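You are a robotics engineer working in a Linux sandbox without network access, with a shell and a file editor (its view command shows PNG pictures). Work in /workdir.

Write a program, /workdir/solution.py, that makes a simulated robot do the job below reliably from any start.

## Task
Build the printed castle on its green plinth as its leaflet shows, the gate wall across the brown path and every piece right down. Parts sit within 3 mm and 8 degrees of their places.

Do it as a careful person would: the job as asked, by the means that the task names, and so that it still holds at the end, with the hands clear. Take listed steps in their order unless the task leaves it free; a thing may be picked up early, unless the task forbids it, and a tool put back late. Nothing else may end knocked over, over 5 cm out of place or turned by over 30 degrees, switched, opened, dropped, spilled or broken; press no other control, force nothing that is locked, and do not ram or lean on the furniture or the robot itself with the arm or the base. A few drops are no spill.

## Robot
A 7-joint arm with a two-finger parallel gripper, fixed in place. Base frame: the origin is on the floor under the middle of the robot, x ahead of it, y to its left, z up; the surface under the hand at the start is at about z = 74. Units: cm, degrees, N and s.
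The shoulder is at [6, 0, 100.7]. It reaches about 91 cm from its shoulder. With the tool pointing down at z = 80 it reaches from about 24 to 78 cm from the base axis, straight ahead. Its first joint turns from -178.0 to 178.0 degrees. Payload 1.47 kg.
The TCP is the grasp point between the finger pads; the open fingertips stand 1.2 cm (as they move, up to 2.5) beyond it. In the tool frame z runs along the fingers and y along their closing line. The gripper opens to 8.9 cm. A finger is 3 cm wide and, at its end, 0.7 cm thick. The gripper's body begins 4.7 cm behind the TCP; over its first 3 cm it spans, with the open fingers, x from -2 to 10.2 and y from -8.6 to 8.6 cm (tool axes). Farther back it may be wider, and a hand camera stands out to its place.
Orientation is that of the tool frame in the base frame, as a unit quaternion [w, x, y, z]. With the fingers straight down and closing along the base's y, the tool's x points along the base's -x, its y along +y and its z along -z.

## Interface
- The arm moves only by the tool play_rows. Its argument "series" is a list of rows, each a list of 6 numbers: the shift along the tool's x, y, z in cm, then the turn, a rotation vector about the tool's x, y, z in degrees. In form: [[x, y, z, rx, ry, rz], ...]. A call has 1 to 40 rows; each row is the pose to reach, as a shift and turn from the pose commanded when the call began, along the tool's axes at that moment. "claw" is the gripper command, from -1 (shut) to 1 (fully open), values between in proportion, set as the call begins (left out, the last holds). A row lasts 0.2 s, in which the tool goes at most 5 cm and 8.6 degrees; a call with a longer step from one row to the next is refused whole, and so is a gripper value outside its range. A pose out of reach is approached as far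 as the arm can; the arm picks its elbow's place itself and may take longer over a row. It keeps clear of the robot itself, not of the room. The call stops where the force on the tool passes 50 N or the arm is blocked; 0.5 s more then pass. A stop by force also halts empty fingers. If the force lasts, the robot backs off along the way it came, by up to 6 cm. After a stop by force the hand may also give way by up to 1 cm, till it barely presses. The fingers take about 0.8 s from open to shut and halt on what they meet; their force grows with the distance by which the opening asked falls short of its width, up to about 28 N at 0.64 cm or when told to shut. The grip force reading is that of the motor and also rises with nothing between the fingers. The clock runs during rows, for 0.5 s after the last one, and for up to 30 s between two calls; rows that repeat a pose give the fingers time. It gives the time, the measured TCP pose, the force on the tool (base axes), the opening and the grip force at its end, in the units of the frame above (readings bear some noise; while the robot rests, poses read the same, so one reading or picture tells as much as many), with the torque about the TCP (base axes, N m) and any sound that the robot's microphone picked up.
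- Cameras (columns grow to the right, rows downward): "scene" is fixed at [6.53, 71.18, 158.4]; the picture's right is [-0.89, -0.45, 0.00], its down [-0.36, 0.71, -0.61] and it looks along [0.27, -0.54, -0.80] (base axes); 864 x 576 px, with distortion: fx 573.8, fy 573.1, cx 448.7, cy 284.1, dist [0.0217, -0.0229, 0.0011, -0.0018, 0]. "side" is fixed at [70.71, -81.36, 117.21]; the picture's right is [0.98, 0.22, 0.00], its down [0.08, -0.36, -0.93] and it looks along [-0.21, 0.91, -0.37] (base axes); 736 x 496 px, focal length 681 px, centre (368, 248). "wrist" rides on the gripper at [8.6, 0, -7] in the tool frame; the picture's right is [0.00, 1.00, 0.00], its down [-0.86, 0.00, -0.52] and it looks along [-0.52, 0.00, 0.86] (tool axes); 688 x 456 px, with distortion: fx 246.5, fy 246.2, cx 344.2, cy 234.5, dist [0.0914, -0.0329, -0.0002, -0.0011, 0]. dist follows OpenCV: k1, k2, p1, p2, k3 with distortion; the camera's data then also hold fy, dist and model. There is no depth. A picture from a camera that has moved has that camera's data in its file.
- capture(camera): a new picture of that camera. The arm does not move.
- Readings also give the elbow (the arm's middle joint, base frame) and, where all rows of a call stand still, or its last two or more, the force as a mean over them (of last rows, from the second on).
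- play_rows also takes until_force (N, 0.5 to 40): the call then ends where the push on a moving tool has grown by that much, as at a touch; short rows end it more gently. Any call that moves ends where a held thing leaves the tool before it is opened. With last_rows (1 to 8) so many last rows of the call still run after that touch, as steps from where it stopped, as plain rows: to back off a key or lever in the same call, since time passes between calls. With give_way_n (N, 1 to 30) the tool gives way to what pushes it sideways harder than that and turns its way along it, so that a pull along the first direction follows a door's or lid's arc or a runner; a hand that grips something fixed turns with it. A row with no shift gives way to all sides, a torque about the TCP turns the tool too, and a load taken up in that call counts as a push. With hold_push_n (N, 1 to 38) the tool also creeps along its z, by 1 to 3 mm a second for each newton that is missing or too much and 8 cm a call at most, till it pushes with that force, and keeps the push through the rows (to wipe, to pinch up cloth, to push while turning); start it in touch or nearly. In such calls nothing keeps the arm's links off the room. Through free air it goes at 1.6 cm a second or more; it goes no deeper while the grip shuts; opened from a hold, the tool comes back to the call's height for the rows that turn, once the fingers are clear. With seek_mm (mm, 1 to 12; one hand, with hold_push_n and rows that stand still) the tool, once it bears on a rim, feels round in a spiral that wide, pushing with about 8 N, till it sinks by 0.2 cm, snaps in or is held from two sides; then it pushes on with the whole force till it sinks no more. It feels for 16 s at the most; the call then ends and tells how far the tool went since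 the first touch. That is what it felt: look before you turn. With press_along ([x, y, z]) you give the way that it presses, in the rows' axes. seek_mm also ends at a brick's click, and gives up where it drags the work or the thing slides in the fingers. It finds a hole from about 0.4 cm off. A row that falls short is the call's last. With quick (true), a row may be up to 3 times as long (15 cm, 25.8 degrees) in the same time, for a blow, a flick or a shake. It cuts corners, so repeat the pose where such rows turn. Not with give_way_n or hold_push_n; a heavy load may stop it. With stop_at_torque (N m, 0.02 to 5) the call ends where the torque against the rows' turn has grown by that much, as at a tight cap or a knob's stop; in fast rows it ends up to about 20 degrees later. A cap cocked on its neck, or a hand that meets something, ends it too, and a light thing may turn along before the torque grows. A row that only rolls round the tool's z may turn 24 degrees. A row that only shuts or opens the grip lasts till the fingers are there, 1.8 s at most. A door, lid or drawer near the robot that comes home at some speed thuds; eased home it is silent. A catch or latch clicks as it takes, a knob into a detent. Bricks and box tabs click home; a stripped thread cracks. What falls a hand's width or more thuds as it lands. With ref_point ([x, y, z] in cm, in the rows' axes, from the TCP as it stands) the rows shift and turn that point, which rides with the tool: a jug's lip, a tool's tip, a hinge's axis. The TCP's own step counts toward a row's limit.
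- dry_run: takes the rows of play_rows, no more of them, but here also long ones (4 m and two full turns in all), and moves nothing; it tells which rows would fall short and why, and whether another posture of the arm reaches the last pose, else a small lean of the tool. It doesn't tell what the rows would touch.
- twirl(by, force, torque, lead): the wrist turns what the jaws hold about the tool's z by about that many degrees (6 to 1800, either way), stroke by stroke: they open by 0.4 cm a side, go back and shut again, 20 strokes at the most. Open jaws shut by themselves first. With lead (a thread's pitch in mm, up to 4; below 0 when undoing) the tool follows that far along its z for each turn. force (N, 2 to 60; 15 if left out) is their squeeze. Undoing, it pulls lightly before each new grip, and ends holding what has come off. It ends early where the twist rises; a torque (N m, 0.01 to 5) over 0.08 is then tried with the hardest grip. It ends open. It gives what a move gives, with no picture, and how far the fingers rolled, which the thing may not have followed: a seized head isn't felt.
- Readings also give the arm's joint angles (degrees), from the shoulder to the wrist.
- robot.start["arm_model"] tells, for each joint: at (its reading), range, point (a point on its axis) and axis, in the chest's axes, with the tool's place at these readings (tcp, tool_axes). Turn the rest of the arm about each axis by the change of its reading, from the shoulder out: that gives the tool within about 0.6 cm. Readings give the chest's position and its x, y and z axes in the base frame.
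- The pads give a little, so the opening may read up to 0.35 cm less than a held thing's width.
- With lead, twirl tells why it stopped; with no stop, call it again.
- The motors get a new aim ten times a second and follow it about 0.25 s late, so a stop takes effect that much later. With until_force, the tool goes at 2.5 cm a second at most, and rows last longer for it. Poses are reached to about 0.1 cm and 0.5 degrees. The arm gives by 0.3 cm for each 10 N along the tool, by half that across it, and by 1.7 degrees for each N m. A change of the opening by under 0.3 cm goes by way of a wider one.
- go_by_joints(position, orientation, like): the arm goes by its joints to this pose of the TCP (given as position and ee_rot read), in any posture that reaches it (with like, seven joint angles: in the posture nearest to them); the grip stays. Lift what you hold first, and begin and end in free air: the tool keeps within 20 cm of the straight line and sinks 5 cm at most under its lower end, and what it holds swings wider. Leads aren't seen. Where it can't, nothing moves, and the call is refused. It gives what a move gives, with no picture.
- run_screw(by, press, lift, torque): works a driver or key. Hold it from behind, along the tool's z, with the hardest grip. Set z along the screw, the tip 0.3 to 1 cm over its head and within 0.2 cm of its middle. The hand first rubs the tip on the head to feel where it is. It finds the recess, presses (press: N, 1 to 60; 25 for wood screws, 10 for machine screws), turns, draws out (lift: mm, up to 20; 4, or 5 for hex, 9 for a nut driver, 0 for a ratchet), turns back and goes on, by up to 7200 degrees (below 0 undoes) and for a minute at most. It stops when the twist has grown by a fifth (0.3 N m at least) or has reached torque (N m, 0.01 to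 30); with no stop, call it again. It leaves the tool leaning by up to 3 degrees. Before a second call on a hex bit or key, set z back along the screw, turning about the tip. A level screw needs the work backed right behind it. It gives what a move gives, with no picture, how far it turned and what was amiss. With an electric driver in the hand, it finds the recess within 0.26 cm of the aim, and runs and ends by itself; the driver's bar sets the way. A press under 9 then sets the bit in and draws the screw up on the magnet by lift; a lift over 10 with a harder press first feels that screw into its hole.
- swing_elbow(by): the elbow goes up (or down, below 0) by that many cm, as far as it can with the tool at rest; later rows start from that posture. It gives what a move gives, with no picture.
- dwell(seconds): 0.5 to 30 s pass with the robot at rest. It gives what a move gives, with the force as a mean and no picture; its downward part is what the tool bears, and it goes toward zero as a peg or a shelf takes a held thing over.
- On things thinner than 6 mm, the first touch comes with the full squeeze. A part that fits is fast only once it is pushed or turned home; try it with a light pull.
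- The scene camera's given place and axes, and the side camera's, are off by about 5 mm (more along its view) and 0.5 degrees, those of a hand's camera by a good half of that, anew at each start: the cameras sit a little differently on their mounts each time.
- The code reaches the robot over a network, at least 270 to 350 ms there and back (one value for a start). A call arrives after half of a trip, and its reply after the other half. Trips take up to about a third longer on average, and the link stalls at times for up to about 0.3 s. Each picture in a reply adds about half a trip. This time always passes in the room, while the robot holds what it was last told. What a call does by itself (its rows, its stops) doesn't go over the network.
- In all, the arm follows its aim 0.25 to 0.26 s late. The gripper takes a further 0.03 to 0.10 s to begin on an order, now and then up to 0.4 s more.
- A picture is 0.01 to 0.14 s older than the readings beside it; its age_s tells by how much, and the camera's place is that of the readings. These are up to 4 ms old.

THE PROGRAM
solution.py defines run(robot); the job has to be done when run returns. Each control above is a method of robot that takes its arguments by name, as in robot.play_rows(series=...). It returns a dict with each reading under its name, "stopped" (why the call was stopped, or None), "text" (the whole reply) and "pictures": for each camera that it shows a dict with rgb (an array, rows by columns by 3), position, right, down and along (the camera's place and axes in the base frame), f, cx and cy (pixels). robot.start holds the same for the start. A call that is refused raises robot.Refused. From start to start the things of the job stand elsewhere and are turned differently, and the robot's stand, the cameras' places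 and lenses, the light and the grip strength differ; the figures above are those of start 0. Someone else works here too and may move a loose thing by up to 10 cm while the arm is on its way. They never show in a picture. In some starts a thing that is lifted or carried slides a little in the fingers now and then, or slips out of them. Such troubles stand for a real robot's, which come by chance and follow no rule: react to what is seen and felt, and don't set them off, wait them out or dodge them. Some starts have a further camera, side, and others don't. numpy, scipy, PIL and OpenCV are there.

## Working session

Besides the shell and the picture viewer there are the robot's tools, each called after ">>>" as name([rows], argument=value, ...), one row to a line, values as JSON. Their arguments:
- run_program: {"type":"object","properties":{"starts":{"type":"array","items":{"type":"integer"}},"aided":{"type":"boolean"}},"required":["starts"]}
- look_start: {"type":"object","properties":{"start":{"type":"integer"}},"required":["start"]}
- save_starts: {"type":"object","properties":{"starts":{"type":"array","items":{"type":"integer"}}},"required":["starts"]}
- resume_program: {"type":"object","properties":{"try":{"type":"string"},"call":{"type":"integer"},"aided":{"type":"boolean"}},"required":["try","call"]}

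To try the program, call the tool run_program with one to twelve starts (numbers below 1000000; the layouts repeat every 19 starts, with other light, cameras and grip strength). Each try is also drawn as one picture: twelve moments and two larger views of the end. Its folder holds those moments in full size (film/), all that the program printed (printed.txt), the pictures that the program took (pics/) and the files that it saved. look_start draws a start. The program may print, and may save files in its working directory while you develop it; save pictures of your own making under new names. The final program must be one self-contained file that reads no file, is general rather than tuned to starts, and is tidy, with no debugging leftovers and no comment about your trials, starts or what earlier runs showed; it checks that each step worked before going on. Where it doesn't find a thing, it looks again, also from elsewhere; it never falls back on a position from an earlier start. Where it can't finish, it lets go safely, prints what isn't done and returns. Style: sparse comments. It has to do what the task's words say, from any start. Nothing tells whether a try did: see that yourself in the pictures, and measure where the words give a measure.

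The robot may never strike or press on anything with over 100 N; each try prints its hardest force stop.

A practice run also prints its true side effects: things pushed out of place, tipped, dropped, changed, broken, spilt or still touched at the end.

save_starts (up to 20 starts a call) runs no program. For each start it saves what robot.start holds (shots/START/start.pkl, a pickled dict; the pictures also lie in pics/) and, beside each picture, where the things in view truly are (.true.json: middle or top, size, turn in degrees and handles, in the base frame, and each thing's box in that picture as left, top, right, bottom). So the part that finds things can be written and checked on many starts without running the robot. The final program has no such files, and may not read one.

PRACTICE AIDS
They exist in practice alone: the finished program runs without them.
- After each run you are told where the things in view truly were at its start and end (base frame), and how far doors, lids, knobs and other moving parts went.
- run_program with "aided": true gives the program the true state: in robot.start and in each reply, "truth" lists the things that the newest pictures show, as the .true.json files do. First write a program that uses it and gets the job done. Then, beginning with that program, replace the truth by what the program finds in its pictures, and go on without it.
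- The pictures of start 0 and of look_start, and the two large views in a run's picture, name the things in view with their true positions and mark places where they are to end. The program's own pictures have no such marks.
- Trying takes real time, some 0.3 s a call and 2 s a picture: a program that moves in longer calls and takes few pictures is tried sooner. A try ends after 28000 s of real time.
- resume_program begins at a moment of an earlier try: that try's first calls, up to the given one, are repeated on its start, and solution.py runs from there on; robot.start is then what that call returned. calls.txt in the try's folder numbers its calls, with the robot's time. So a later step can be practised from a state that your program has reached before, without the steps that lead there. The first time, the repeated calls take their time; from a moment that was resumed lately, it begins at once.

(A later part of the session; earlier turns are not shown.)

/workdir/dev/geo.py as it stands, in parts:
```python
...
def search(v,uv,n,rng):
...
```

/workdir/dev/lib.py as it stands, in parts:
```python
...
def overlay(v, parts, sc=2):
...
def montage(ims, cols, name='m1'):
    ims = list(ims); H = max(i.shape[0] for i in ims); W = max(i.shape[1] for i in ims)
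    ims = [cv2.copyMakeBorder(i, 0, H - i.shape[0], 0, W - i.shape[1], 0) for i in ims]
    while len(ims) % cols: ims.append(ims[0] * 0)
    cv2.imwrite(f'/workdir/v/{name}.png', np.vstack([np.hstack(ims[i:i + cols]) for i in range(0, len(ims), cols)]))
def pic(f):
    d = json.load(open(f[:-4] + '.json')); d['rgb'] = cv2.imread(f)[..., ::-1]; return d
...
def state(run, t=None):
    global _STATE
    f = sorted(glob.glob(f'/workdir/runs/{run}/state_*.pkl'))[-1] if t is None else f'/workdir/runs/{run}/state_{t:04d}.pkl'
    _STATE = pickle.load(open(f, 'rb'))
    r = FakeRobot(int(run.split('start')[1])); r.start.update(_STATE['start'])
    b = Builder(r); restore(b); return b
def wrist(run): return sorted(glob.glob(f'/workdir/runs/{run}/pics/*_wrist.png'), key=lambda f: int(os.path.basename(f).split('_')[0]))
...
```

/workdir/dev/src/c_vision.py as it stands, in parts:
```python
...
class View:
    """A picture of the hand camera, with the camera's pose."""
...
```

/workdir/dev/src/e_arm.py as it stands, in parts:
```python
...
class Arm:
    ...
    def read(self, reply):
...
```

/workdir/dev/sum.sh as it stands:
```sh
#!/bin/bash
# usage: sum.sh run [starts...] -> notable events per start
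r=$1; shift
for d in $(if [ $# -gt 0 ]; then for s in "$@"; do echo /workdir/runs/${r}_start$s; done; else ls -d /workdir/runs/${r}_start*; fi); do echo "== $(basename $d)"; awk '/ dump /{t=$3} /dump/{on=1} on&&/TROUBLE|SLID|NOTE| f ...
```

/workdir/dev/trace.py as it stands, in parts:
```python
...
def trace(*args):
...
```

```bash
cd /workdir && for s in 0 1 2 5 8 9 10 11; do echo == $s; python3 - <<EOF
import re
prev=None
n=0
L=open('runs/012_start$s/trace.txt').read().split('\n')
mx=0
for i,l in enumerate(L):
    m=re.search(r' t=([\d.]+).* q=\[([^\]]*)\]',l)
    if m:
        q=[int(x) for x in m.group(2).split(',')]
        if ' swing ' in l or ' jump ' in l or (prev and abs(q[2]-prev[2])>15):
            n+=1
            if n<9: print(i, l.split()[1], m.group(1), prev, q)
        prev=q
print(n)
EOF
done
```

```text
== 0
1 jump 5.0 [-116, -44, 73, 96, 42, 97, 137] [-12, -11, 1, 110, 0, 81, 0]
19 swing 28.1 [34, -32, 32, 129, 20, 70, -18] [40, -30, 27, 129, 16, 69, -15]
23 swing 33.1 [54, -33, 36, 128, 22, 70, -19] [78, -27, 17, 129, 10, 67, -8]
48 swing 63.3 [3, 2, -31, 111, 3, 36, -2] [3, 2, -31, 111, 3, 36, -2]
52 swing 68.0 [-7, 2, -39, 112, 3, 35, -2] [-7, 2, -39, 112, 3, 35, -2]
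96 play 97.0 [-5, 3, -34, 112, 13, 39, -23] [28, 9, -1, 120, 0, 50, -105]
108 play 116.4 [43, 15, -25, 115, 8, 52, 81] [37, 34, -4, 86, 3, 60, -6]
117 play 127.8 [24, 29, 13, 90, 0, 62, -87] [37, 11, -4, 126, 2, 12, -2]
34
== 1
1 jump 4.9 [91, -41, -58, 111, -34, 93, -142] [9, -12, -1, 111, 0, 81, 0]
3 play 9.5 [2, -15, -7, 116, -2, 77, 2] [-20, -28, -24, 129, -13, 68, 11]
22 swing 33.4 [55, -33, 35, 128, 22, 70, -18] [83, -27, 14, 129, 8, 67, -6]
47 swing 64.0 [6, 2, -34, 112, 2, 35, -1] [6, 2, -34, 112, 2, 35, -1]
51 swing 68.9 [-4, 2, -42, 112, 2, 35, -1] [-4, 2, -42, 112, 2, 35, -1]
96 swing 95.3 [27, 9, -32, 122, 7, 51, 100] [27, 9, -32, 122, 7, 51, 100]
143 play 145.1 [9, 26, -18, 98, 9, 58, -13] [38, -3, 1, 139, 0, 44, 26]
197 play 195.6 [19, 17, -3, 107, 5, 56, -89] [60, 23, -34, 109, -25, 50, 100]
23
== 2
1 jump 4.9 [66, -34, -31, 124, -17, 86, -140] [24, -11, -1, 111, 0, 81, 0]
3 play 9.8 [16, -15, -8, 115, -2, 78, 2] [-14, -30, -28, 128, -17, 70, 14]
25 swing 36.4 [54, 3, 42, 112, -3, 35, 2] [54, 3, 42, 112, -3, 35, 2]
29 swing 41.1 [45, 2, 33, 112, -2, 35, 2] [45, 2, 33, 112, -2, 35, 2]
94 play 94.2 [-12, 3, -21, 112, -11, 41, 26] [18, 10, 0, 119, 0, 51, 106]
158 play 158.6 [29, 41, 8, 88, -7, 52, 56] [12, 20, 24, 102, -9, 60, -37]
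199 play 200.3 [5, -16, 24, 143, 1, 51, 85] [34, -35, -4, 172, -7, 14, 4]
246 play 237.4 [48, -12, -3, 140, 6, 51, -90] [32, -32, 17, 169, 27, 14, -19]
100
== 5
1 jump 4.7 [56, -15, 0, 114, 0, 81, -124] [51, -11, 5, 110, 1, 81, -1]
3 play 11.0 [47, -14, -5, 113, -1, 79, 1] [0, -35, -38, 128, -25, 72, 21]
4 swing 12.5 [0, -35, -38, 128, -25, 72, 21] [-20, -29, -24, 129, -14, 68, 12]
23 swing 37.0 [56, -32, 35, 128, 21, 70, -18] [88, -26, 10, 129, 5, 67, -4]
45 swing 63.2 [20, 2, -30, 111, 2, 36, -2] [20, 2, -30, 111, 2, 36, -2]
49 swing 68.0 [10, 2, -38, 111, 2, 36, -2] [10, 2, -38, 111, 2, 36, -2]
53 swing 72.7 [0, 3, -45, 111, 4, 36, -3] [0, 3, -45, 111, 4, 36, -2]
98 swing 99.6 [31, 10, -36, 122, 7, 51, 99] [31, 10, -36, 122, 7, 51, 99]
55
== 8
1 jump 4.1 [84, 1, 1, 97, 0, 82, -95] [83, -11, 2, 110, 0, 81, 0]
3 play 11.6 [74, -13, -4, 113, -1, 79, 1] [10, -40, -44, 127, -31, 76, 27]
4 swing 13.2 [10, -40, -44, 127, -31, 76, 27] [-27, -27, -19, 129, -10, 68, 9]
23 swing 35.2 [50, -35, 38, 128, 25, 72, -21] [71, -28, 23, 128, 13, 68, -11]
27 swing 40.0 [64, 2, 31, 112, -2, 35, 1] [64, 2, 31, 112, -2, 35, 1]
52 swing 68.6 [-12, 2, -33, 112, 2, 35, -1] [-12, 2, -33, 112, 2, 35, -1]
96 play 96.8 [-5, 3, -28, 112, -9, 39, 20] [34, 8, 6, 122, -1, 50, 106]
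103 swing 109.2 [16, 9, 34, 122, -7, 51, -100] [16, 9, 34, 122, -7, 51, -100]
38
== 9
1 jump 5.1 [90, -38, -52, 115, -29, 90, -136] [17, -11, -1, 111, 0, 81, 0]
3 play 9.8 [10, -15, -8, 115, -2, 78, 1] [-17, -30, -26, 129, -15, 68, 13]
22 swing 32.8 [59, -31, 32, 128, 20, 70, -17] [69, -29, 25, 129, 14, 68, -12]
26 swing 37.9 [62, 2, 34, 112, -3, 35, 2] [62, 2, 34, 112, -3, 35, 2]
51 swing 71.7 [-14, 2, -32, 112, 2, 35, -1] [-14, 2, -32, 112, 2, 35, -1]
151 play 104.5 [-7, 3, -27, 112, -10, 40, 22] [29, 12, 1, 116, 0, 52, 106]
158 swing 117.4 [7, 15, 34, 115, -11, 52, -97] [7, 15, 34, 115, -11, 52, -97]
164 play 125.8 [12, 20, 30, 109, -12, 54, -76] [37, 55, 4, 50, -4, 75, 45]
55
== 10
1 jump 4.5 [76, 6, 2, 91, 0, 83, -102] [75, -12, 2, 111, 0, 81, 0]
3 play 11.6 [67, -13, -4, 113, -1, 79, 1] [8, -39, -43, 127, -30, 74, 26]
4 swing 13.6 [8, -39, -43, 127, -30, 74, 26] [-43, -26, -6, 129, -3, 66, 3]
17 swing 29.3 [7, -32, 34, 128, 20, 70, -18] [42, -26, 6, 129, 3, 66, -3]
27 swing 41.4 [61, 2, 35, 112, -2, 35, 2] [61, 2, 35, 112, -2, 35, 2]
52 swing 71.1 [-14, 2, -31, 112, 2, 36, -1] [-14, 2, -31, 112, 2, 36, -1]
96 play 99.2 [-7, 3, -26, 112, -10, 40, 22] [34, 12, -5, 115, 2, 53, 104]
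117 play 130.3 [5, -23, 27, 146, 6, 54, 80] [36, -53, 0, 170, -1, 33, 1]
83
== 11
1 jump 4.6 [78, -23, 0, 121, 0, 82, -102] [74, -11, 4, 110, 1, 81, -1]
3 play 11.7 [66, -14, -2, 113, 0, 79, 0] [8, -39, -43, 127, -30, 75, 26]
4 swing 13.6 [8, -39, -43, 127, -30, 75, 26] [-40, -26, -8, 129, -4, 67, 4]
17 swing 29.9 [11, -31, 31, 128, 18, 69, -16] [21, -28, 24, 129, 13, 68, -12]
21 swing 34.9 [34, -31, 32, 128, 20, 70, -16] [44, -29, 24, 129, 14, 68, -12]
25 swing 40.1 [58, -32, 33, 128, 20, 70, -17] [65, -29, 28, 128, 16, 69, -14]
29 swing 45.1 [58, 2, 38, 112, -3, 35, 2] [58, 2, 38, 112, -3, 35, 2]
124 play 104.4 [-14, 3, -24, 111, 11, 39, -20] [22, 16, 12, 109, -1, 56, -98]
161
```

```bash
cd /workdir && python3 - <<'EOF'
import re
for s in (5,2):
  prev=None
  L=open(f'runs/012_start{s}/trace.txt').read().split('\n')
  n=0
  for i,l in enumerate(L):
    m=re.search(r' t=([\d.]+).* q=\[([^\]]*)\]',l)
    if m:
        q=[int(x) for x in m.group(2).split(',')]
        if abs(q[2])>55 and (prev is None or abs(prev[2])<=55):
            print('==',s,i)
            k=0
            for l2 in L[i-12:i+30]:
                m2=re.search(r' t=([\d.]+).* q=\[([^\]]*)\]',l2)
                if m2: print('   ', l2.split(' t=')[0][:70], m2.group(1), m2.group(2))
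            n+=1
            if n>=2: break
        prev=q
EOF
grep -h "swing" runs/012_start5/trace.txt | tail -3 | cut -c1-400
```

```text
== 5 566
     737 play 4 [44.39, -26.39, 80.59] [-0.01, -0.07, -0.02] {} 475.1 -31, 10, -1, 140, 100, 12, 62
     742 play 2 [44.36, -26.36, 76.83] [0.06, 0.04, 0.04] {'until_force':  478.3 -34, 16, 2, 137, 112, 13, 48
     747 play 3 [44.45, -26.34, 76.83] [-0.04, 0.01, 0.06] {'claw': -1.0} 480.8 -34, 16, 2, 137, 112, 13, 48
     764 play 32 [41.59, -28.39, 90.51] [-0.09, 0.05, 0.06] {} 488.6 -31, -11, -8, 150, -6, 16, 5
     771 play 14 [40.06, -29.35, 89.67] [-0.05, 0.01, -0.0] {} 492.3 49, -34, -107, 128, 28, 55, -118
     774 play 5 [40.06, -29.35, 81.4] [0.04, -0.02, 0.01] {} 494.1 59, -44, -119, 128, 24, 45, -123
     779 play 2 [40.11, -29.35, 79.88] [0.01, 0.02, -0.07] {} 496.0 61, -46, -121, 128, 23, 43, -123
     781 play 2 [40.11, -29.35, 78.78] [-0.05, -0.01, 0.53] {'until_force' 497.4 61, -47, -121, 128, 22, 43, -123
     784 play 3 [40.06, -29.36, 79.31] [-0.01, 0.0, 0.0] {'claw': 0.445321 499.1 61, -47, -121, 128, 22, 43, -123
     786 play 5 [40.05, -29.36, 90.87] [0.08, 0.1, -0.01] {} 500.9 47, -33, -105, 128, 29, 55, -117
     789 play 11 [43.04, -23.89, 90.72] [-0.09, -0.05, -0.02] {'claw': 1.0 503.9 64, 9, -99, 128, 11, 54, -113
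     790 play 2 [43.04, -23.89, 90.4] [0.05, 0.07, 0.05] {} 505.1 64, 9, -99, 129, 11, 52, -113
     792 swing 506.2 64, 9, -99, 129, 11, 52, -113
     797 play 3 [42.37, -24.27, 90.87] [-0.15, -0.08, 0.09] {} 508.2 64, 12, -103, 129, 21, 55, -102
     801 play 15 [38.98, -25.87, 91.13] [0.05, 0.02, -0.07] {'claw': 1.0} 512.1 80, 42, -114, 153, 74, 35, -52
     802 play 2 [38.98, -25.87, 90.63] [-0.04, 0.06, 0.02] {} 513.4 80, 42, -114, 153, 75, 35, -53
     804 swing 515.0 111, 22, -143, 158, 42, 13, -31
     808 play 3 [42.66, -28.73, 90.98] [-0.02, -0.01, 0.02] {} 516.9 87, 7, -126, 136, 9, 37, -6
     809 play 4 [45.1, -30.67, 90.72] [0.04, 0.02, -0.02] {'claw': 1.0} 518.5 90, -15, -124, 116, -15, 57, 11
     810 play 2 [45.1, -30.67, 90.4] [0.04, 0.04, 0.01] {} 519.8 89, -15, -124, 117, -15, 56, 11
     811 swing 521.3 115, -10, -152, 117, -6, 54, 4
     816 play 3 [43.77, -30.71, 90.72] [-0.05, 0.11, 0.11] {} 523.2 113, -8, -151, 119, -4, 54, 23
     820 play 15 [38.03, -30.29, 90.72] [-0.04, -0.06, -0.03] {'claw': 1.0 527.1 104, 1, -147, 129, 1, 52, 104
     822 play 2 [38.03, -30.29, 90.4] [0.04, -0.02, -0.08] {} 528.3 104, 1, -147, 129, 1, 52, 104
     823 swing 529.4 104, 1, -147, 129, 1, 52, 104
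== 2 984
    1111 play 2 [25.76, 39.23, 78.09] [-0.03, 0.13, 0.6] {'until_force': 2 753.3 76, 38, -33, 106, 48, 86, 19
    1113 play 3 [25.73, 39.36, 78.69] [0.03, -0.04, -0.01] {'claw': 0.2536 754.9 76, 38, -33, 106, 48, 86, 19
    1114 play 4 [25.76, 39.32, 87.14] [0.01, -0.06, -0.05] {} 756.6 76, 28, -35, 105, 42, 92, 25
    1117 play 11 [27.92, 36.1, 90.4] [0.01, 0.16, 0.06] {'claw': 1.0} 759.7 95, -5, -36, 133, -4, 51, 108
    1118 swing 760.9 95, -5, -36, 133, -4, 51, 108
    1122 play 3 [27.04, 36.24, 90.48] [0.05, -0.05, 0.08] {} 762.8 96, -6, -33, 133, -11, 52, 95
    1125 play 15 [23.4, 36.09, 90.63] [-0.05, -0.09, -0.05] {'claw': 1.0} 766.6 100, -28, -44, 160, -55, 18, 39
    1126 swing 767.9 93, -26, -37, 161, -48, 15, 34
    1129 play 3 [25.4, 40.24, 90.47] [0.03, -0.0, 0.03] {} 769.9 117, -12, -53, 139, -15, 37, 11
    1130 play 4 [26.78, 43.1, 90.4] [-0.01, -0.07, -0.05] {'claw': 1.0} 771.6 119, 10, -57, 121, 11, 54, -8
    1131 swing 772.8 119, 10, -57, 121, 10, 54, -8
    1134 play 3 [25.54, 42.45, 90.33] [0.04, 0.16, 0.02] {} 774.7 117, 7, -53, 123, 7, 53, -24
    1139 play 15 [20.6, 39.63, 90.4] [-0.01, -0.0, 0.01] {'claw': 1.0} 778.6 121, -7, -51, 133, -7, 52, -99
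    1140 swing 779.7 121, -7, -51, 133, -7, 52, -99
== 2 1076
    1180 play 3 [30.01, 36.31, 89.8] [0.3, 0.14, -0.12] {} 804.2 114, -1, -58, 130, -2, 51, -116
    1182 play 9 [48.19, 20.01, 88.4] [-0.38, -0.19, 0.36] {'claw': 1.0} 806.9 92, 12, -69, 125, 15, 52, -158
    1183 swing 808.5 65, 6, -40, 125, 5, 50, -151
    1186 play 3 [49.0, 20.61, 88.58] [0.11, 0.08, -0.09] {} 810.4 59, 9, -34, 122, 7, 51, -131
    1189 play 13 [53.4, 23.69, 88.4] [0.01, -0.06, -0.02] {'claw': 1.0} 813.8 64, 21, -41, 110, 17, 55, -63
    1190 swing 815.2 48, 18, -24, 110, 9, 54, -58
    1193 play 3 [52.1, 21.75, 90.48] [0.02, 0.03, 0.05] {} 817.1 48, 7, -26, 123, 14, 44, -45
    1196 play 8 [49.4, 18.17, 94.63] [-0.02, 0.12, -0.02] {'claw': 1.0} 819.6 38, -14, -16, 148, -12, 16, 8
    1198 play 3 [51.62, 18.0, 92.52] [-0.02, -0.08, 0.05] {} 821.6 33, -4, -10, 136, -14, 30, 30
    1201 play 8 [56.13, 17.15, 88.4] [0.05, 0.1, -0.01] {'claw': 1.0} 824.0 29, 17, -11, 110, 4, 54, 48
    1204 play 3 [54.8, 16.96, 88.42] [-0.01, 0.06, -0.03] {} 826.0 32, 14, -13, 113, 5, 53, 68
    1207 play 13 [49.86, 16.02, 88.4] [-0.03, -0.16, 0.01] {'claw': 1.0} 829.4 38, 5, -19, 125, 2, 50, 146
1228 swing t=805.0 F=[0.3, -0.1, 0.0] op=8.87 g=0 q=[175, -28, -147, 94, -17, 62, 116] stop=None ['out of reach, approached as far as the arm can: row 1']
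1301 swing t=839.3 F=[0.4, 0.2, -0.3] op=5.38 g=22 q=[162, -27, -148, 97, -16, 60, 18] stop=None ['out of reach, approached as far as the arm can: row 1']
1352 swing t=868.8 F=[-0.1, -0.7, -0.8] op=5.41 g=22 q=[90, -12, -77, 132, -15, 52, 23] stop=None ['out of reach, approached as far as the arm can: row 1']
```

```bash
cd /workdir && python3 - <<'EOF'
import glob,re,collections,numpy as np
np.set_printoptions(precision=2,suppress=True,linewidth=200)
hi=collections.defaultdict(list); lo=collections.defaultdict(list); st=collections.defaultdict(list); ca=[]; he=collections.defaultdict(list); gr=collections.defaultdict(list)
for f in glob.glob('runs/012_*/trace.txt'):
    L=[l.split() for l in open(f)]
    last=None
    for i,l in enumerate(L):
        if l[1]=='confirm':
            (lo if 'until_force' in ' '.join(L[i-2]) else hi)[l[2]].append(float(l[3]))
        if l[1]=='stays' and int(l[4])>=50: st[l[2]].append(float(l[3]))
        if l[1]=='castle': ca.append(float(l[-2]))
        if l[1]=='held': he[l[2]].append(float(l[3]))
for n,d in (('hi',hi),('lo',lo),('stays',st),('held',he)):
    print(n)
    for k,v in d.items(): print('  ',k,len(v),np.sort(v)[:10],np.percentile(v,[25,50]))
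print(len(ca),np.sort(ca)[:40],np.percentile(ca,[10,25,50]))
EOF
```

```text
hi
   tower 77 [0.04 0.13 0.45 0.47 0.5  0.53 0.62 0.65 0.67 0.7 ] [0.74 0.78]
   wall 52 [0.46 0.54 0.56 0.62 0.63 0.7  0.7  0.72 0.72 0.74] [0.77 0.86]
   keep 10 [0.74 0.76 0.82 0.86 0.87 0.87 0.87 0.88 0.89 0.89] [0.83 0.87]
   battlement 17 [0.63 0.67 0.69 0.69 0.69 0.7  0.72 0.72 0.72 0.73] [0.69 0.72]
   turret 6 [0.95 0.97 0.97 0.97 0.98 0.99] [0.97 0.97]
   storey 2 [0.73 0.83] [0.76 0.78]
   roof 3 [0.73 0.75 0.8 ] [0.74 0.75]
   flag 1 [0.8] [0.8 0.8]
lo
   tower 75 [0.37 0.38 0.4  0.41 0.44 0.5  0.54 0.54 0.55 0.55] [0.59 0.64]
   wall 52 [0.47 0.54 0.59 0.6  0.6  0.63 0.64 0.66 0.67 0.67] [0.69 0.73]
   keep 10 [0.63 0.71 0.73 0.75 0.76 0.79 0.81 0.83 0.84 0.87] [0.73 0.78]
   battlement 17 [0.49 0.58 0.59 0.61 0.61 0.62 0.64 0.64 0.66 0.66] [0.61 0.66]
   turret 6 [0.64 0.76 0.79 0.79 0.8  0.81] [0.77 0.79]
   storey 2 [0.74 0.83] [0.76 0.78]
   roof 3 [0.48 0.56 0.67] [0.52 0.56]
   flag 1 [0.75] [0.75 0.75]
stays
   tower 270 [0.04 0.04 0.04 0.04 0.04 0.05 0.05 0.05 0.05 0.05] [0.68 0.73]
   wall 244 [0.07 0.11 0.12 0.14 0.16 0.17 0.18 0.18 0.2  0.2 ] [0.72 0.77]
   turret 173 [0.03 0.11 0.12 0.48 0.58 0.79 0.83 0.83 0.85 0.86] [0.92 0.95]
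   battlement 196 [0.12 0.14 0.16 0.19 0.24 0.33 0.33 0.61 0.62 0.63] [0.7  0.73]
   flag 31 [0.57 0.57 0.58 0.58 0.59 0.59 0.59 0.6  0.6  0.6 ] [0.6  0.62]
   roof 20 [0.34 0.64 0.71 0.72 0.74 0.74 0.74 0.74 0.75 0.77] [0.74 0.78]
   storey 32 [0.16 0.23 0.24 0.52 0.54 0.64 0.65 0.67 0.67 0.68] [0.67 0.72]
   keep 22 [0.26 0.28 0.46 0.68 0.76 0.77 0.78 0.8  0.82 0.83] [0.77 0.84]
held
   tower 173 [0.55 0.63 0.63 0.65 0.65 0.65 0.65 0.66 0.67 0.67] [0.73 0.75]
   wall 126 [0.64 0.7  0.72 0.72 0.72 0.72 0.72 0.73 0.74 0.76] [0.79 0.82]
   keep 22 [0.22 0.73 0.73 0.78 0.78 0.78 0.78 0.81 0.81 0.82] [0.78 0.82]
   battlement 44 [0.69 0.72 0.72 0.72 0.72 0.72 0.72 0.72 0.73 0.73] [0.73 0.76]
   turret 18 [0.86 0.88 0.89 0.9  0.91 0.91 0.92 0.93 0.93 0.93] [0.91 0.93]
   storey 6 [0.79 0.81 0.81 0.81 0.83 0.84] [0.81 0.81]
   roof 3 [0.72 0.73 0.74] [0.72 0.73]
   flag 3 [0.81 0.82 0.82] [0.81 0.82]
269 [0.29 0.33 0.33 0.34 0.35 0.36 0.36 0.39 0.39 0.41 0.42 0.42 0.43 0.43 0.44 0.44 0.45 0.45 0.45 0.46 0.46 0.46 0.46 0.47 0.47 0.48 0.48 0.48 0.49 0.5  0.5  0.5  0.5  0.5  0.5  0.52 0.52 0.52 0.52
 0.53] [0.48 0.62 0.71]
```

```bash
cd /workdir && W=120 dev/sum.sh 012 9 0 1 8 | awk '{k=$0; sub(/^ *[0-9]+ /,"",k); if(!(k in seen)) print; seen[k]=1}'
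```

```text
== 012_start9
0117 !slip tower <59.8 31.4 84.0 yaw 37.8 tilt 0.2>
0139 found tower <71.7 33.5 76.1 yaw 92.6 tilt 90.0> 0.0
0160 move tower <71.7 33.5 76.1 yaw 92.6 tilt 90.0> 1 8.4 [92.5 22.0] [40.0 22.0] <11.4 57.6 76.1 yaw 40.0 tilt 90.0>
0223 move tower <11.4 57.6 76.1 yaw 40.0 tilt 90.0> 0 2.8 [40.0 -26.0] [-20.0 57.0] <13.9 60.3 74.2 yaw -52.9 tilt 7.0>
0223 !the fingers didn't get round the tower
0259 move tower <11.6 57.5 76.1 yaw 41.1 tilt 90.0> 0 5.0 [41.1 -18.0] [-20.0 65.0] <13.9 60.3 74.2 yaw -52.9 tilt 7.0>
0309 !slip tower <57.2 30.9 85.1 yaw 42.8 tilt 12.8>
0337 found tower <55.7 32.1 77.8 yaw 142.4 tilt 90.0> 0.0
0337 found storey <72.7 6.8 74.0 yaw 11.1 tilt 0.0> 0.0
0358 move tower <55.7 32.1 77.8 yaw 142.4 tilt 90.0> 0 3.1 [142.3 -42.0] [40.0 48.0] <52.2 7.7 74.0 yaw 32.0 tilt 0.0>
0543 !slip wall <59.6 20.9 85.9 yaw 119.2 tilt 0.2>
0563 found wall <60.7 21.2 75.0 yaw 126.1 tilt 10.3> -0.2
0581 move wall <60.7 21.2 75.0 yaw 126.1 tilt 10.3> 0 0.0 [-53.8 -1.8] [0.0 8.4] <60.6 14.0 74.0 yaw 180.0 tilt 0.0>
0739 !the gate wall can't be lined up with its seat
0764 !slip wall <47.8 19.0 85.9 yaw 134.8 tilt 0.3>
0769 found wall <41.9 15.2 74.6 yaw 134.9 tilt 68.9> 0.2
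0788 move wall <41.9 15.2 74.6 yaw 134.9 tilt 68.9> 2 21.6 [-45.1 -10.7] [0.0 -10.0] <54.3 0.9 74.7 yaw 180.0 tilt 90.0>
0847 move wall <54.3 0.9 74.7 yaw 180.0 tilt 90.0> 1 11.0 [0.0 -34.0] [80.0 56.0] <56.8 3.0 79.8 yaw 170.0 tilt 90.0>
0902 move wall <56.8 3.0 79.8 yaw 170.0 tilt 90.0> 0 2.2 [170.0 -50.0] [60.0 40.0] <54.3 3.5 74.0 yaw 60.0 tilt 0.0>
0957 !slip wall <52.9 8.3 85.8 yaw 38.4 tilt 0.2>
0979 found wall <52.9 8.4 74.0 yaw 38.7 tilt 0.0> 0.4
1062 found wall <54.4 3.2 74.0 yaw 135.2 tilt 0.0> 0.4
1229 move keep <88.3 14.1 74.0 yaw 66.0 tilt 0.0> 0 2.0 [-23.9 50.0] [70.0 50.0] <54.3 3.5 74.0 yaw 160.0 tilt 0.0>
1229 !slip keep <80.4 12.0 86.6 yaw 76.9 tilt 5.4>
1249 found keep <74.8 19.4 76.6 yaw 101.7 tilt 90.0> 0.0
1249 found storey <71.9 6.2 74.0 yaw 12.1 tilt 0.0> 0.0
1273 move keep <74.8 19.4 76.6 yaw 101.7 tilt 90.0> 0 4.2 [11.7 22.0] [40.0 -48.0] <55.2 4.3 74.8 yaw 130.0 tilt 20.0>
1310 found keep <55.7 4.7 74.0 yaw 130.1 tilt 0.0> 0.0
1364 !slip battlement <47.7 41.0 87.1 yaw 6.0 tilt 24.5>
1387 found battlement <50.3 46.3 74.0 yaw -76.3 tilt 0.0> 0.0
1541 !slip turret <51.2 34.1 88.1 yaw -21.8 tilt 0.1>
1566 found turret <51.1 34.1 75.7 yaw -17.8 tilt 0.0> 0.0
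1587 !the turret can't be gripped
== 012_start0
0108 !the tower wasn't where it had been
0116 found tower <63.4 30.8 74.0 yaw -142.2 tilt 0.0> 0.0
0137 !slip tower <63.5 29.9 83.9 yaw -135.1 tilt 0.4>
0159 found tower <63.6 29.9 74.0 yaw 45.1 tilt 0.0> 0.0
0237 !slip tower <48.5 39.3 85.8 yaw 1.7 tilt 0.2>
0253 found tower <48.4 40.5 74.0 yaw 89.3 tilt 0.0> 0.0
0273 !slip tower <44.1 25.1 87.1 yaw 62.1 tilt 14.4>
0298 found tower <43.1 24.3 76.1 yaw 134.9 tilt 90.0> 0.0
0318 move tower <43.1 24.3 76.1 yaw 134.9 tilt 90.0> 0 2.4 [134.9 -34.0] [-20.0 56.0] <52.2 56.0 74.0 yaw -1.4 tilt 0.0>
0363 move tower <43.2 24.3 76.1 yaw 135.1 tilt 90.0> 0 2.2 [-44.8 46.0] [160.0 -44.0] <52.2 56.0 74.0 yaw -1.4 tilt 0.0>
0470 !slip wall <69.7 18.6 87.3 yaw 29.5 tilt 23.1>
0491 found wall <73.6 13.8 74.7 yaw 74.0 tilt 90.0> -0.3
0512 move wall <73.6 13.8 74.7 yaw 74.0 tilt 90.0> 1 11.1 [74.0 38.0] [260.0 -52.0] <43.3 48.0 79.8 yaw -10.0 tilt 90.0>
0512 held wall 0.7 [-0.2, 0.0, 0.3] [-0.1, -0.7, 0.3] SLID
0579 move wall <43.3 48.0 79.8 yaw -10.0 tilt 90.0> 0 4.4 [-10.0 -26.0] [80.0 64.0] <48.0 53.9 74.0 yaw 80.0 tilt 0.0>
0786 !slip battlement <56.5 25.3 87.1 yaw 10.4 tilt 21.7>
0812 found battlement <60.2 48.5 77.0 yaw -40.3 tilt 78.6> 0.0
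0834 !the battlement can't be gripped
== 012_start1
0139 !slip tower <59.3 12.6 85.8 yaw 2.3 tilt 0.1>
0161 found tower <59.3 14.1 76.1 yaw 90.1 tilt 90.0> 0.0
0182 move tower <59.3 14.1 76.1 yaw 90.1 tilt 90.0> 0 2.2 [-89.9 38.0] [120.0 -45.0] <49.8 39.6 74.2 yaw -60.0 tilt 7.0>
0224 found tower <49.8 39.6 74.0 yaw -149.6 tilt 0.0> 0.0
0276 !slip tower <36.6 39.8 83.9 yaw -26.9 tilt 0.3>
0292 found tower <36.6 40.0 74.0 yaw 152.6 tilt 0.0> 0.0
0311 held tower 0.7 [0.0, 0.0, -0.1] [-0.0, -0.3, -0.1] SLID
0348 move tower <80.0 35.5 74.0 yaw -29.1 tilt 0.0> 0 1.2 [15.9 30.0] [25.0 30.0] <39.6 39.2 74.0 yaw -20.0 tilt 0.0>
0377 held tower 0.7 [0.0, 0.0, -0.1] [0.0, -0.2, -0.0] SLID
0412 !slip wall <62.9 -5.0 87.3 yaw -137.7 tilt 24.1>
0439 found wall <61.6 -4.2 76.2 yaw -154.2 tilt 90.0> -0.3
0459 !the wall can't be gripped
== 012_start8
0109 !slip tower <40.4 45.5 85.0 yaw -27.6 tilt 9.8>
0131 found tower <41.4 48.3 77.7 yaw 16.6 tilt 103.8> 0.0
0152 move tower <41.4 48.3 77.7 yaw 16.6 tilt 103.8> 1 8.4 [16.5 6.1] [-60.0 19.9] <73.3 6.8 76.1 yaw -60.0 tilt 90.0>
0213 move tower <73.3 6.8 76.1 yaw -60.0 tilt 90.0> 0 6.0 [-60.0 -10.0] [80.0 66.0] <75.1 2.5 74.5 yaw 80.0 tilt 14.0>
0244 found tower <75.1 1.8 74.0 yaw -10.5 tilt 0.0> 0.0
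0396 !slip tower <44.5 40.1 85.5 yaw 45.6 tilt 20.7>
0424 found tower <45.0 40.6 75.6 yaw 139.2 tilt 0.0> 0.0
0444 move tower <45.0 40.6 75.6 yaw 139.2 tilt 0.0> 0 0.0 [-10.8 -2.0] [0.0 -2.0] <50.1 1.4 74.0 yaw 150.0 tilt 0.0>
0570 !slip tower <34.4 33.3 85.7 yaw 46.4 tilt 0.1>
0596 found tower <34.0 34.3 75.6 yaw -32.2 tilt 0.0> 0.0
0616 move tower <34.0 34.3 75.6 yaw -32.2 tilt 0.0> 0 0.0 [-2.2 -2.0] [0.0 -2.0] <75.3 3.5 74.0 yaw -30.0 tilt 0.0>
0752 !slip wall <52.6 32.0 87.1 yaw 141.5 tilt 15.4>
0773 found wall <52.7 22.0 74.6 yaw 72.8 tilt 71.7> -0.3
0791 move wall <52.7 22.0 74.6 yaw 72.8 tilt 71.7> 1 14.4 [72.7 47.4] [200.0 -44.0] <24.0 75.2 79.8 yaw -70.0 tilt 90.0>
0848 move wall <24.0 75.2 79.8 yaw -70.0 tilt 90.0> 0 2.2 [-70.0 -50.0] [60.0 40.0] <16.5 74.9 74.0 yaw 60.0 tilt 0.0>
0927 !slip wall <49.8 25.3 87.1 yaw 56.9 tilt 20.3>
0949 found wall <54.0 23.8 74.7 yaw -123.9 tilt 90.0> -0.3
0949 found roof <52.1 13.9 74.0 yaw 115.8 tilt 0.0> 0.0
```

```bash
cd /workdir && for s in 0 1 2 5 8 9 10 11; do awk -v s=$s '/candidate peak/{best=""; bs=0; pk=$NF} /candidate fallen/{sc=$NF+0.5*$(NF-1); if(sc>bs){bs=sc; best=$(NF-2)" "$(NF-1)" "$NF}} /dump/{t=$3} / found /{if(t&&best!="") print s,t,$3,$4,$5,$6,$10,"peak",pk,"area/share/edges",best; best=""}' runs/012_start$s/trace.txt; done | sort -k13 -n | head -24; grep -n "candidate" runs/012_start0/trace.txt | tail -45 | cut -c1-130 | awk 'NR%1==0' | grep peak
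```

```text
2 0274 tower <25.17 37.34 74.00 0.0> peak 0.81 area/share/edges 48.84 0.99 0.04
2 0754 tower <25.20 39.31 74.00 0.0> peak 0.73 area/share/edges 34.06 0.95 0.09
10 0119 tower <41.91 15.57 74.00 0.0> peak 0.75 area/share/edges 38.21 1.03 0.10
10 1217 wall <89.10 36.21 74.00 0.0> peak 0.95 area/share/edges 82.80 1.00 0.16
8 0244 tower <75.18 1.80 74.00 0.0> peak 0.63 area/share/edges 43.14 0.98 0.21
10 1217 wall <41.64 38.19 76.29 108.2> peak 0.94 area/share/edges 41.66 0.88 0.51
10 1217 wall <41.72 37.95 75.65 100.7> peak 0.95 area/share/edges 51.98 0.95 0.55
10 1217 tower <34.36 32.08 76.20 90.0> peak 0.73 area/share/edges 35.20 0.91 0.56
9 1249 storey <71.97 6.20 74.00 0.0> peak 0.69 area/share/edges 18.47 1.02 0.63
0 0812 battlement <60.27 48.56 77.00 78.6> peak 0.40 area/share/edges 3.63 1.01 0.64
9 0337 storey <72.71 6.88 74.00 0.0> peak 0.81 area/share/edges 30.04 0.91 0.65
2 1242 battlement <34.98 17.01 76.30 180.0> peak 0.73 area/share/edges 7.48 0.97 0.70
8 0424 tower <45.05 40.67 75.62 0.0> peak 0.72 area/share/edges 22.16 0.94 0.70
9 1387 battlement <50.39 46.33 74.00 0.0> peak 0.91 area/share/edges 12.47 1.01 0.70
1 0224 tower <49.89 39.63 74.00 0.0> peak 0.61 area/share/edges 21.45 0.98 0.72
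2 1388 battlement <40.98 26.97 74.00 0.0> peak 0.86 area/share/edges 10.71 0.99 0.72
9 0563 wall <60.71 21.22 75.05 10.3> peak 0.55 area/share/edges 21.55 1.06 0.72
9 0769 wall <41.90 15.22 74.65 68.9> peak 0.91 area/share/edges 37.87 1.00 0.72
10 1972 tower <49.47 18.41 75.66 0.0> peak 0.54 area/share/edges 18.67 0.94 0.73
8 0596 tower <34.08 34.36 75.60 0.0> peak 0.66 area/share/edges 17.86 0.96 0.73
9 0337 tower <55.76 32.19 77.89 90.0> peak 0.84 area/share/edges 30.41 1.00 0.73
2 1308 battlement <57.52 -8.25 74.00 0.0> peak 0.92 area/share/edges 15.07 0.98 0.74
9 0979 wall <52.91 8.40 74.00 0.0> peak 0.57 area/share/edges 27.16 0.99 0.74
2 0530 tower <32.19 40.21 74.00 0.0> peak 0.55 area/share/edges 18.14 1.01 0.75
868:1231 candidate peak battlement [63.78, 24.1, 77.31] 0.59
881:1235 candidate peak battlement [65.4, 22.19, 74.76] 0.47
894:1240 candidate peak battlement [59.73, 46.71, 78.55] 0.40
```

```bash
cd /workdir && W=120 dev/sum.sh 012 10 11 | awk '{k=$0; sub(/^ *[0-9]+ /,"",k); if(!(k in seen)) print; seen[k]=1}' | cut -c1-100 | tail -75
```

```text
== 012_start10
0110 !the tower wasn't where it had been
0119 found tower <41.9 15.5 74.0 yaw -1.1 tilt 0.0> 0.0
0273 !slip tower <50.3 23.0 85.2 yaw 22.6 tilt 12.9>
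0297 found tower <49.8 24.8 75.6 yaw -159.6 tilt 0.0> 0.0
0317 move tower <49.8 24.8 75.6 yaw -159.6 tilt 0.0> 0 0.0 [80.3 -2.0] [0.0 -2.0] <12.3 51.8 74.0 ya
0404 !slip tower <49.1 39.9 85.8 yaw 45.0 tilt 0.2>
0425 found tower <49.1 39.8 75.6 yaw -45.0 tilt 0.0> 0.0
0504 !slip wall <54.0 34.5 86.9 yaw 134.5 tilt 6.8>
0527 found wall <53.6 39.5 76.4 yaw 108.2 tilt 103.3> -0.3
0547 move wall <53.6 39.5 76.4 yaw 108.2 tilt 103.3> 2 18.0 [106.6 -1.8] [0.0 -2.0] <27.0 48.1 75.3 
0601 move wall <27.0 48.1 75.3 yaw -0.0 tilt 90.0> 1 9.7 [0.0 37.8] [0.0 -45.0] <27.0 48.1 79.8 yaw 
0601 held wall 0.8 [-0.4, 0.0, 0.5] [-0.2, 6.7, -1.2] SLID
0630 found wall <21.2 48.0 74.7 yaw -0.9 tilt 90.0> -0.3
0654 move wall <21.2 48.0 74.7 yaw -0.9 tilt 90.0> 1 11.0 [-0.9 -34.0] [160.0 56.0] <26.1 43.0 79.8 
0717 move wall <26.1 43.0 79.8 yaw -110.0 tilt 90.0> 0 2.2 [70.0 -42.0] [160.0 48.0] <27.0 45.5 74.0
0717 !slip wall <27.7 43.0 92.3 yaw -40.8 tilt 55.9>
0740 found wall <25.9 39.5 74.7 yaw -74.5 tilt 90.0> -0.3
0740 found battlement <29.4 31.5 74.0 yaw 45.9 tilt 0.0> 0.0
0886 move wall <25.9 39.5 74.7 yaw -74.5 tilt 90.0> 1 11.4 [105.5 -34.0] [-20.0 56.0] <32.4 40.9 79.
0943 move wall <32.4 40.9 79.8 yaw 70.0 tilt 90.0> 0 2.2 [70.0 -42.0] [-20.0 48.0] <33.3 43.4 74.0 y
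1088 !slip wall <54.6 6.3 85.4 yaw 100.5 tilt 0.4>
1108 found wall <54.9 6.4 74.0 yaw -80.0 tilt 0.0> 0.5
1165 move keep <85.8 18.7 74.0 yaw 53.3 tilt 0.0> 0 1.6 [53.3 40.0] [-40.0 40.0] <56.4 3.5 74.0 yaw 
1195 !slip keep <50.9 21.5 87.4 yaw 19.8 tilt 21.0>
1217 gone gate wall <43.8 24.0 75.6 yaw -45.1 tilt 0.0>
1217 gone wall <54.4 24.0 75.6 yaw -135.1 tilt 0.0>
1217 gone wall <43.9 34.6 75.6 yaw -135.1 tilt 0.0>
1217 gone wall <54.5 34.6 75.6 yaw -45.1 tilt 0.0>
1217 gone tower <38.6 29.3 75.6 yaw 44.9 tilt 0.0>
1217 gone tower <49.2 39.9 75.6 yaw -45.1 tilt 0.0>
1217 gone tower <59.8 29.3 75.6 yaw 44.9 tilt 0.0>
1217 found wall <58.4 20.2 75.8 yaw -12.6 tilt 95.4> -0.3
1217 found wall <41.6 38.1 76.2 yaw -136.0 tilt 108.2> -0.3
1217 found keep <48.8 29.1 79.6 yaw 38.0 tilt 103.4> 0.0
1217 found tower <49.2 46.8 76.1 yaw 72.3 tilt 90.0> 0.0
1217 found tower <75.7 23.9 74.0 yaw 11.9 tilt 0.0> 0.0
1217 found tower <34.3 32.0 76.2 yaw 126.0 tilt 90.0> 0.0
1217 found wall <41.7 37.9 75.6 yaw -137.3 tilt 100.7> -0.3
1217 found wall <55.9 35.2 75.6 yaw -32.5 tilt 0.0> -0.3
1217 found turret <57.0 50.1 74.0 yaw -56.4 tilt 0.0> 0.0
1217 found battlement <28.7 31.3 74.0 yaw 9.6 tilt 0.0> 0.0
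1217 found wall <89.1 36.2 74.0 yaw 44.4 tilt 0.0> -0.0
1522 move keep <48.8 29.1 79.6 yaw 38.0 tilt 103.4> 0 3.6 [37.9 -34.0] [100.0 59.3] <56.5 0.7 74.4 y
1602 move wall <55.9 35.2 75.6 yaw -32.5 tilt 0.0> 0 0.2 [-32.5 -10.0] [0.0 -10.0] <24.9 45.5 74.0 y
1649 move tower <34.3 32.0 76.2 yaw 126.0 tilt 90.0> 0 5.8 [126.0 -18.0] [-20.0 65.0] <11.8 51.9 74.
1649 !slip tower <34.0 31.9 90.2 yaw -150.8 tilt 83.2>
1670 found tower <45.0 59.5 76.1 yaw -94.9 tilt 90.0> 0.0
1688 move tower <49.2 46.8 76.1 yaw 72.3 tilt 90.0> 1 9.0 [72.2 6.0] [20.0 6.0] <8.6 50.4 76.1 yaw 2
1748 move tower <8.6 50.4 76.1 yaw 20.0 tilt 90.0> 0 2.9 [200.0 38.0] [120.0 -45.0] <12.0 52.2 74.2 
1798 move tower <45.0 59.5 76.1 yaw -94.9 tilt 90.0> 0 4.4 [85.1 38.0] [200.0 -52.0] <33.3 72.8 74.0
1839 move wall <58.4 20.2 75.8 yaw -12.6 tilt 95.4> 1 11.5 [-13.4 -42.0] [-80.0 56.7] <67.3 16.5 79.
1896 move wall <67.3 16.5 79.8 yaw 10.0 tilt 90.0> 0 6.9 [190.0 -26.0] [-80.0 64.0] <64.8 16.1 74.0 
1953 move wall <41.7 37.9 75.6 yaw -137.3 tilt 100.7> 1 13.4 [42.7 46.5] [0.0 -44.0] <39.6 42.9 79.8
1953 !the fingers didn't get hold of the wall
1972 gone tower <49.2 18.6 75.6 yaw 44.9 tilt 0.0>
1972 found wall <40.1 39.0 74.7 yaw -138.8 tilt 90.0> -0.3
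1972 found tower <49.4 18.4 75.6 yaw -45.9 tilt 0.0> 0.0
== 012_start11
0117 !slip tower <57.6 30.3 85.2 yaw 47.7 tilt 14.4>
0141 found tower <54.2 28.8 75.6 yaw -147.8 tilt 0.0> 0.0
0163 move tower <54.2 28.8 75.6 yaw -147.8 tilt 0.0> 0 0.0 [-27.8 -2.0] [0.0 -2.0] <14.4 58.1 74.0 y
0259 !slip tower <33.7 43.9 87.4 yaw 28.6 tilt 22.3>
0281 found tower <32.4 38.0 76.2 yaw -17.5 tilt 90.0> 0.0
0301 move tower <32.4 38.0 76.2 yaw -17.5 tilt 90.0> 0 2.8 [-17.4 -26.0] [160.0 57.0] <33.7 39.0 74.
0341 found tower <33.6 39.1 74.0 yaw 2.7 tilt 0.0> 0.0
0399 !slip tower <12.4 40.7 84.0 yaw 41.2 tilt 0.1>
0417 found turret <1.0 55.1 74.0 yaw 176.0 tilt 0.0> 0.0
0417 !the tower isn't to be seen
```

```bash
cd /workdir && sed -n 866,910p runs/012_start0/trace.txt | cut -c1-120 | grep -v "^.\{0,5\} play" | head -30; cat > /tmp/t20.py <<'EOF'
exec(open('/workdir/dev/lib.py').read())
b=state('012_start0',834)
fs=wrist('012_start0')[-4:]
vs=[View(pic(f),8.87,b.mount) for f in fs]
g=[p for p in b.loose if not p.standing]
print([p.middle for p in g], b.fixed[0].pose.t, b.fixed[0].pose.yaw)
montage([overlay(v,g+b.fixed,1) for v in vs],2)
EOF
python3 /tmp/t20.py
```

```text
1231 candidate fallen battlement <63.48 24.23 76.20 yaw 62.6 tilt 46.8> 3.37 0.62 0.36
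1231 candidate fallen battlement <65.52 24.95 77.36 yaw 62.6 tilt 128.3> 3.37 0.29 0.39
1231 candidate peak battlement [63.78, 24.1, 77.31] 0.59
1232 candidate fallen battlement <63.39 24.03 76.34 yaw 40.2 tilt 60.6> 3.76 0.78 0.32
1233 candidate fallen battlement <65.43 25.10 77.16 yaw -138.6 tilt 120.2> 3.76 -0.36 0.36
1233 candidate fallen battlement <63.45 23.94 76.21 yaw 72.0 tilt 59.8> 3.72 0.83 0.32
1233 candidate fallen battlement <65.42 25.13 77.16 yaw -136.9 tilt 121.4> 3.72 -0.47 0.38
1233 candidate fallen battlement <63.47 23.89 76.36 yaw 36.8 tilt 62.9> 3.59 0.86 0.32
1234 candidate fallen battlement <65.43 25.10 77.10 yaw -141.4 tilt 118.0> 3.59 -0.70 0.33
1234 candidate fallen battlement <63.40 23.97 76.40 yaw 42.0 tilt 62.7> 3.55 0.75 0.32
1234 candidate fallen battlement <65.38 25.19 77.13 yaw -137.7 tilt 116.9> 3.55 -0.50 0.35
1234 candidate fallen battlement <63.52 24.19 76.08 yaw -3.5 tilt 51.3> 3.43 0.81 0.33
1235 candidate fallen battlement <65.48 24.98 77.33 yaw 25.1 tilt 127.3> 3.43 0.25 0.37
1235 candidate fallen battlement <65.19 25.06 77.53 yaw -151.1 tilt 126.1> 3.26 0.72 0.37
1235 candidate fallen battlement <63.60 24.16 76.30 yaw -4.1 tilt 53.6> 3.26 0.81 0.35
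1235 candidate peak battlement [65.4, 22.19, 74.76] 0.47
1237 candidate fallen battlement <63.43 23.98 76.24 yaw 73.6 tilt 60.3> 3.66 0.86 0.35
1237 candidate fallen battlement <65.38 25.12 77.13 yaw -137.6 tilt 119.6> 3.66 -0.50 0.35
1237 candidate fallen battlement <63.47 24.08 76.12 yaw 70.9 tilt 60.3> 3.64 0.91 0.33
1237 candidate fallen battlement <65.10 25.08 77.59 yaw -139.5 tilt 120.3> 3.64 0.63 0.34
1238 candidate fallen battlement <63.44 23.94 76.17 yaw -11.8 tilt 59.8> 3.53 0.83 0.34
1238 candidate fallen battlement <65.44 25.24 77.31 yaw -15.2 tilt 119.9> 3.53 0.15 0.34
1238 candidate fallen battlement <63.41 23.96 76.37 yaw 42.0 tilt 62.8> 3.47 0.79 0.32
1239 candidate fallen battlement <65.39 25.19 77.12 yaw -137.4 tilt 117.1> 3.47 -0.56 0.35
1239 candidate fallen battlement <63.55 24.16 76.17 yaw -1.3 tilt 51.9> 3.41 0.82 0.34
1239 candidate fallen battlement <65.52 24.96 77.34 yaw -6.0 tilt 127.3> 3.41 0.27 0.38
1239 candidate fallen battlement <63.50 24.22 76.17 yaw 63.0 tilt 46.7> 3.40 0.66 0.36
1240 candidate fallen battlement <65.52 24.91 77.35 yaw 62.7 tilt 128.5> 3.40 0.23 0.38
1240 candidate peak battlement [59.73, 46.71, 78.55] 0.40
1241 candidate fallen battlement <61.87 47.23 77.89 yaw 139.2 tilt 101.6> 3.65 0.94 0.22
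[array([61.2 , 47.93, 77.23])] [73.78 29.99 74.  ] -34.030737961544226
```

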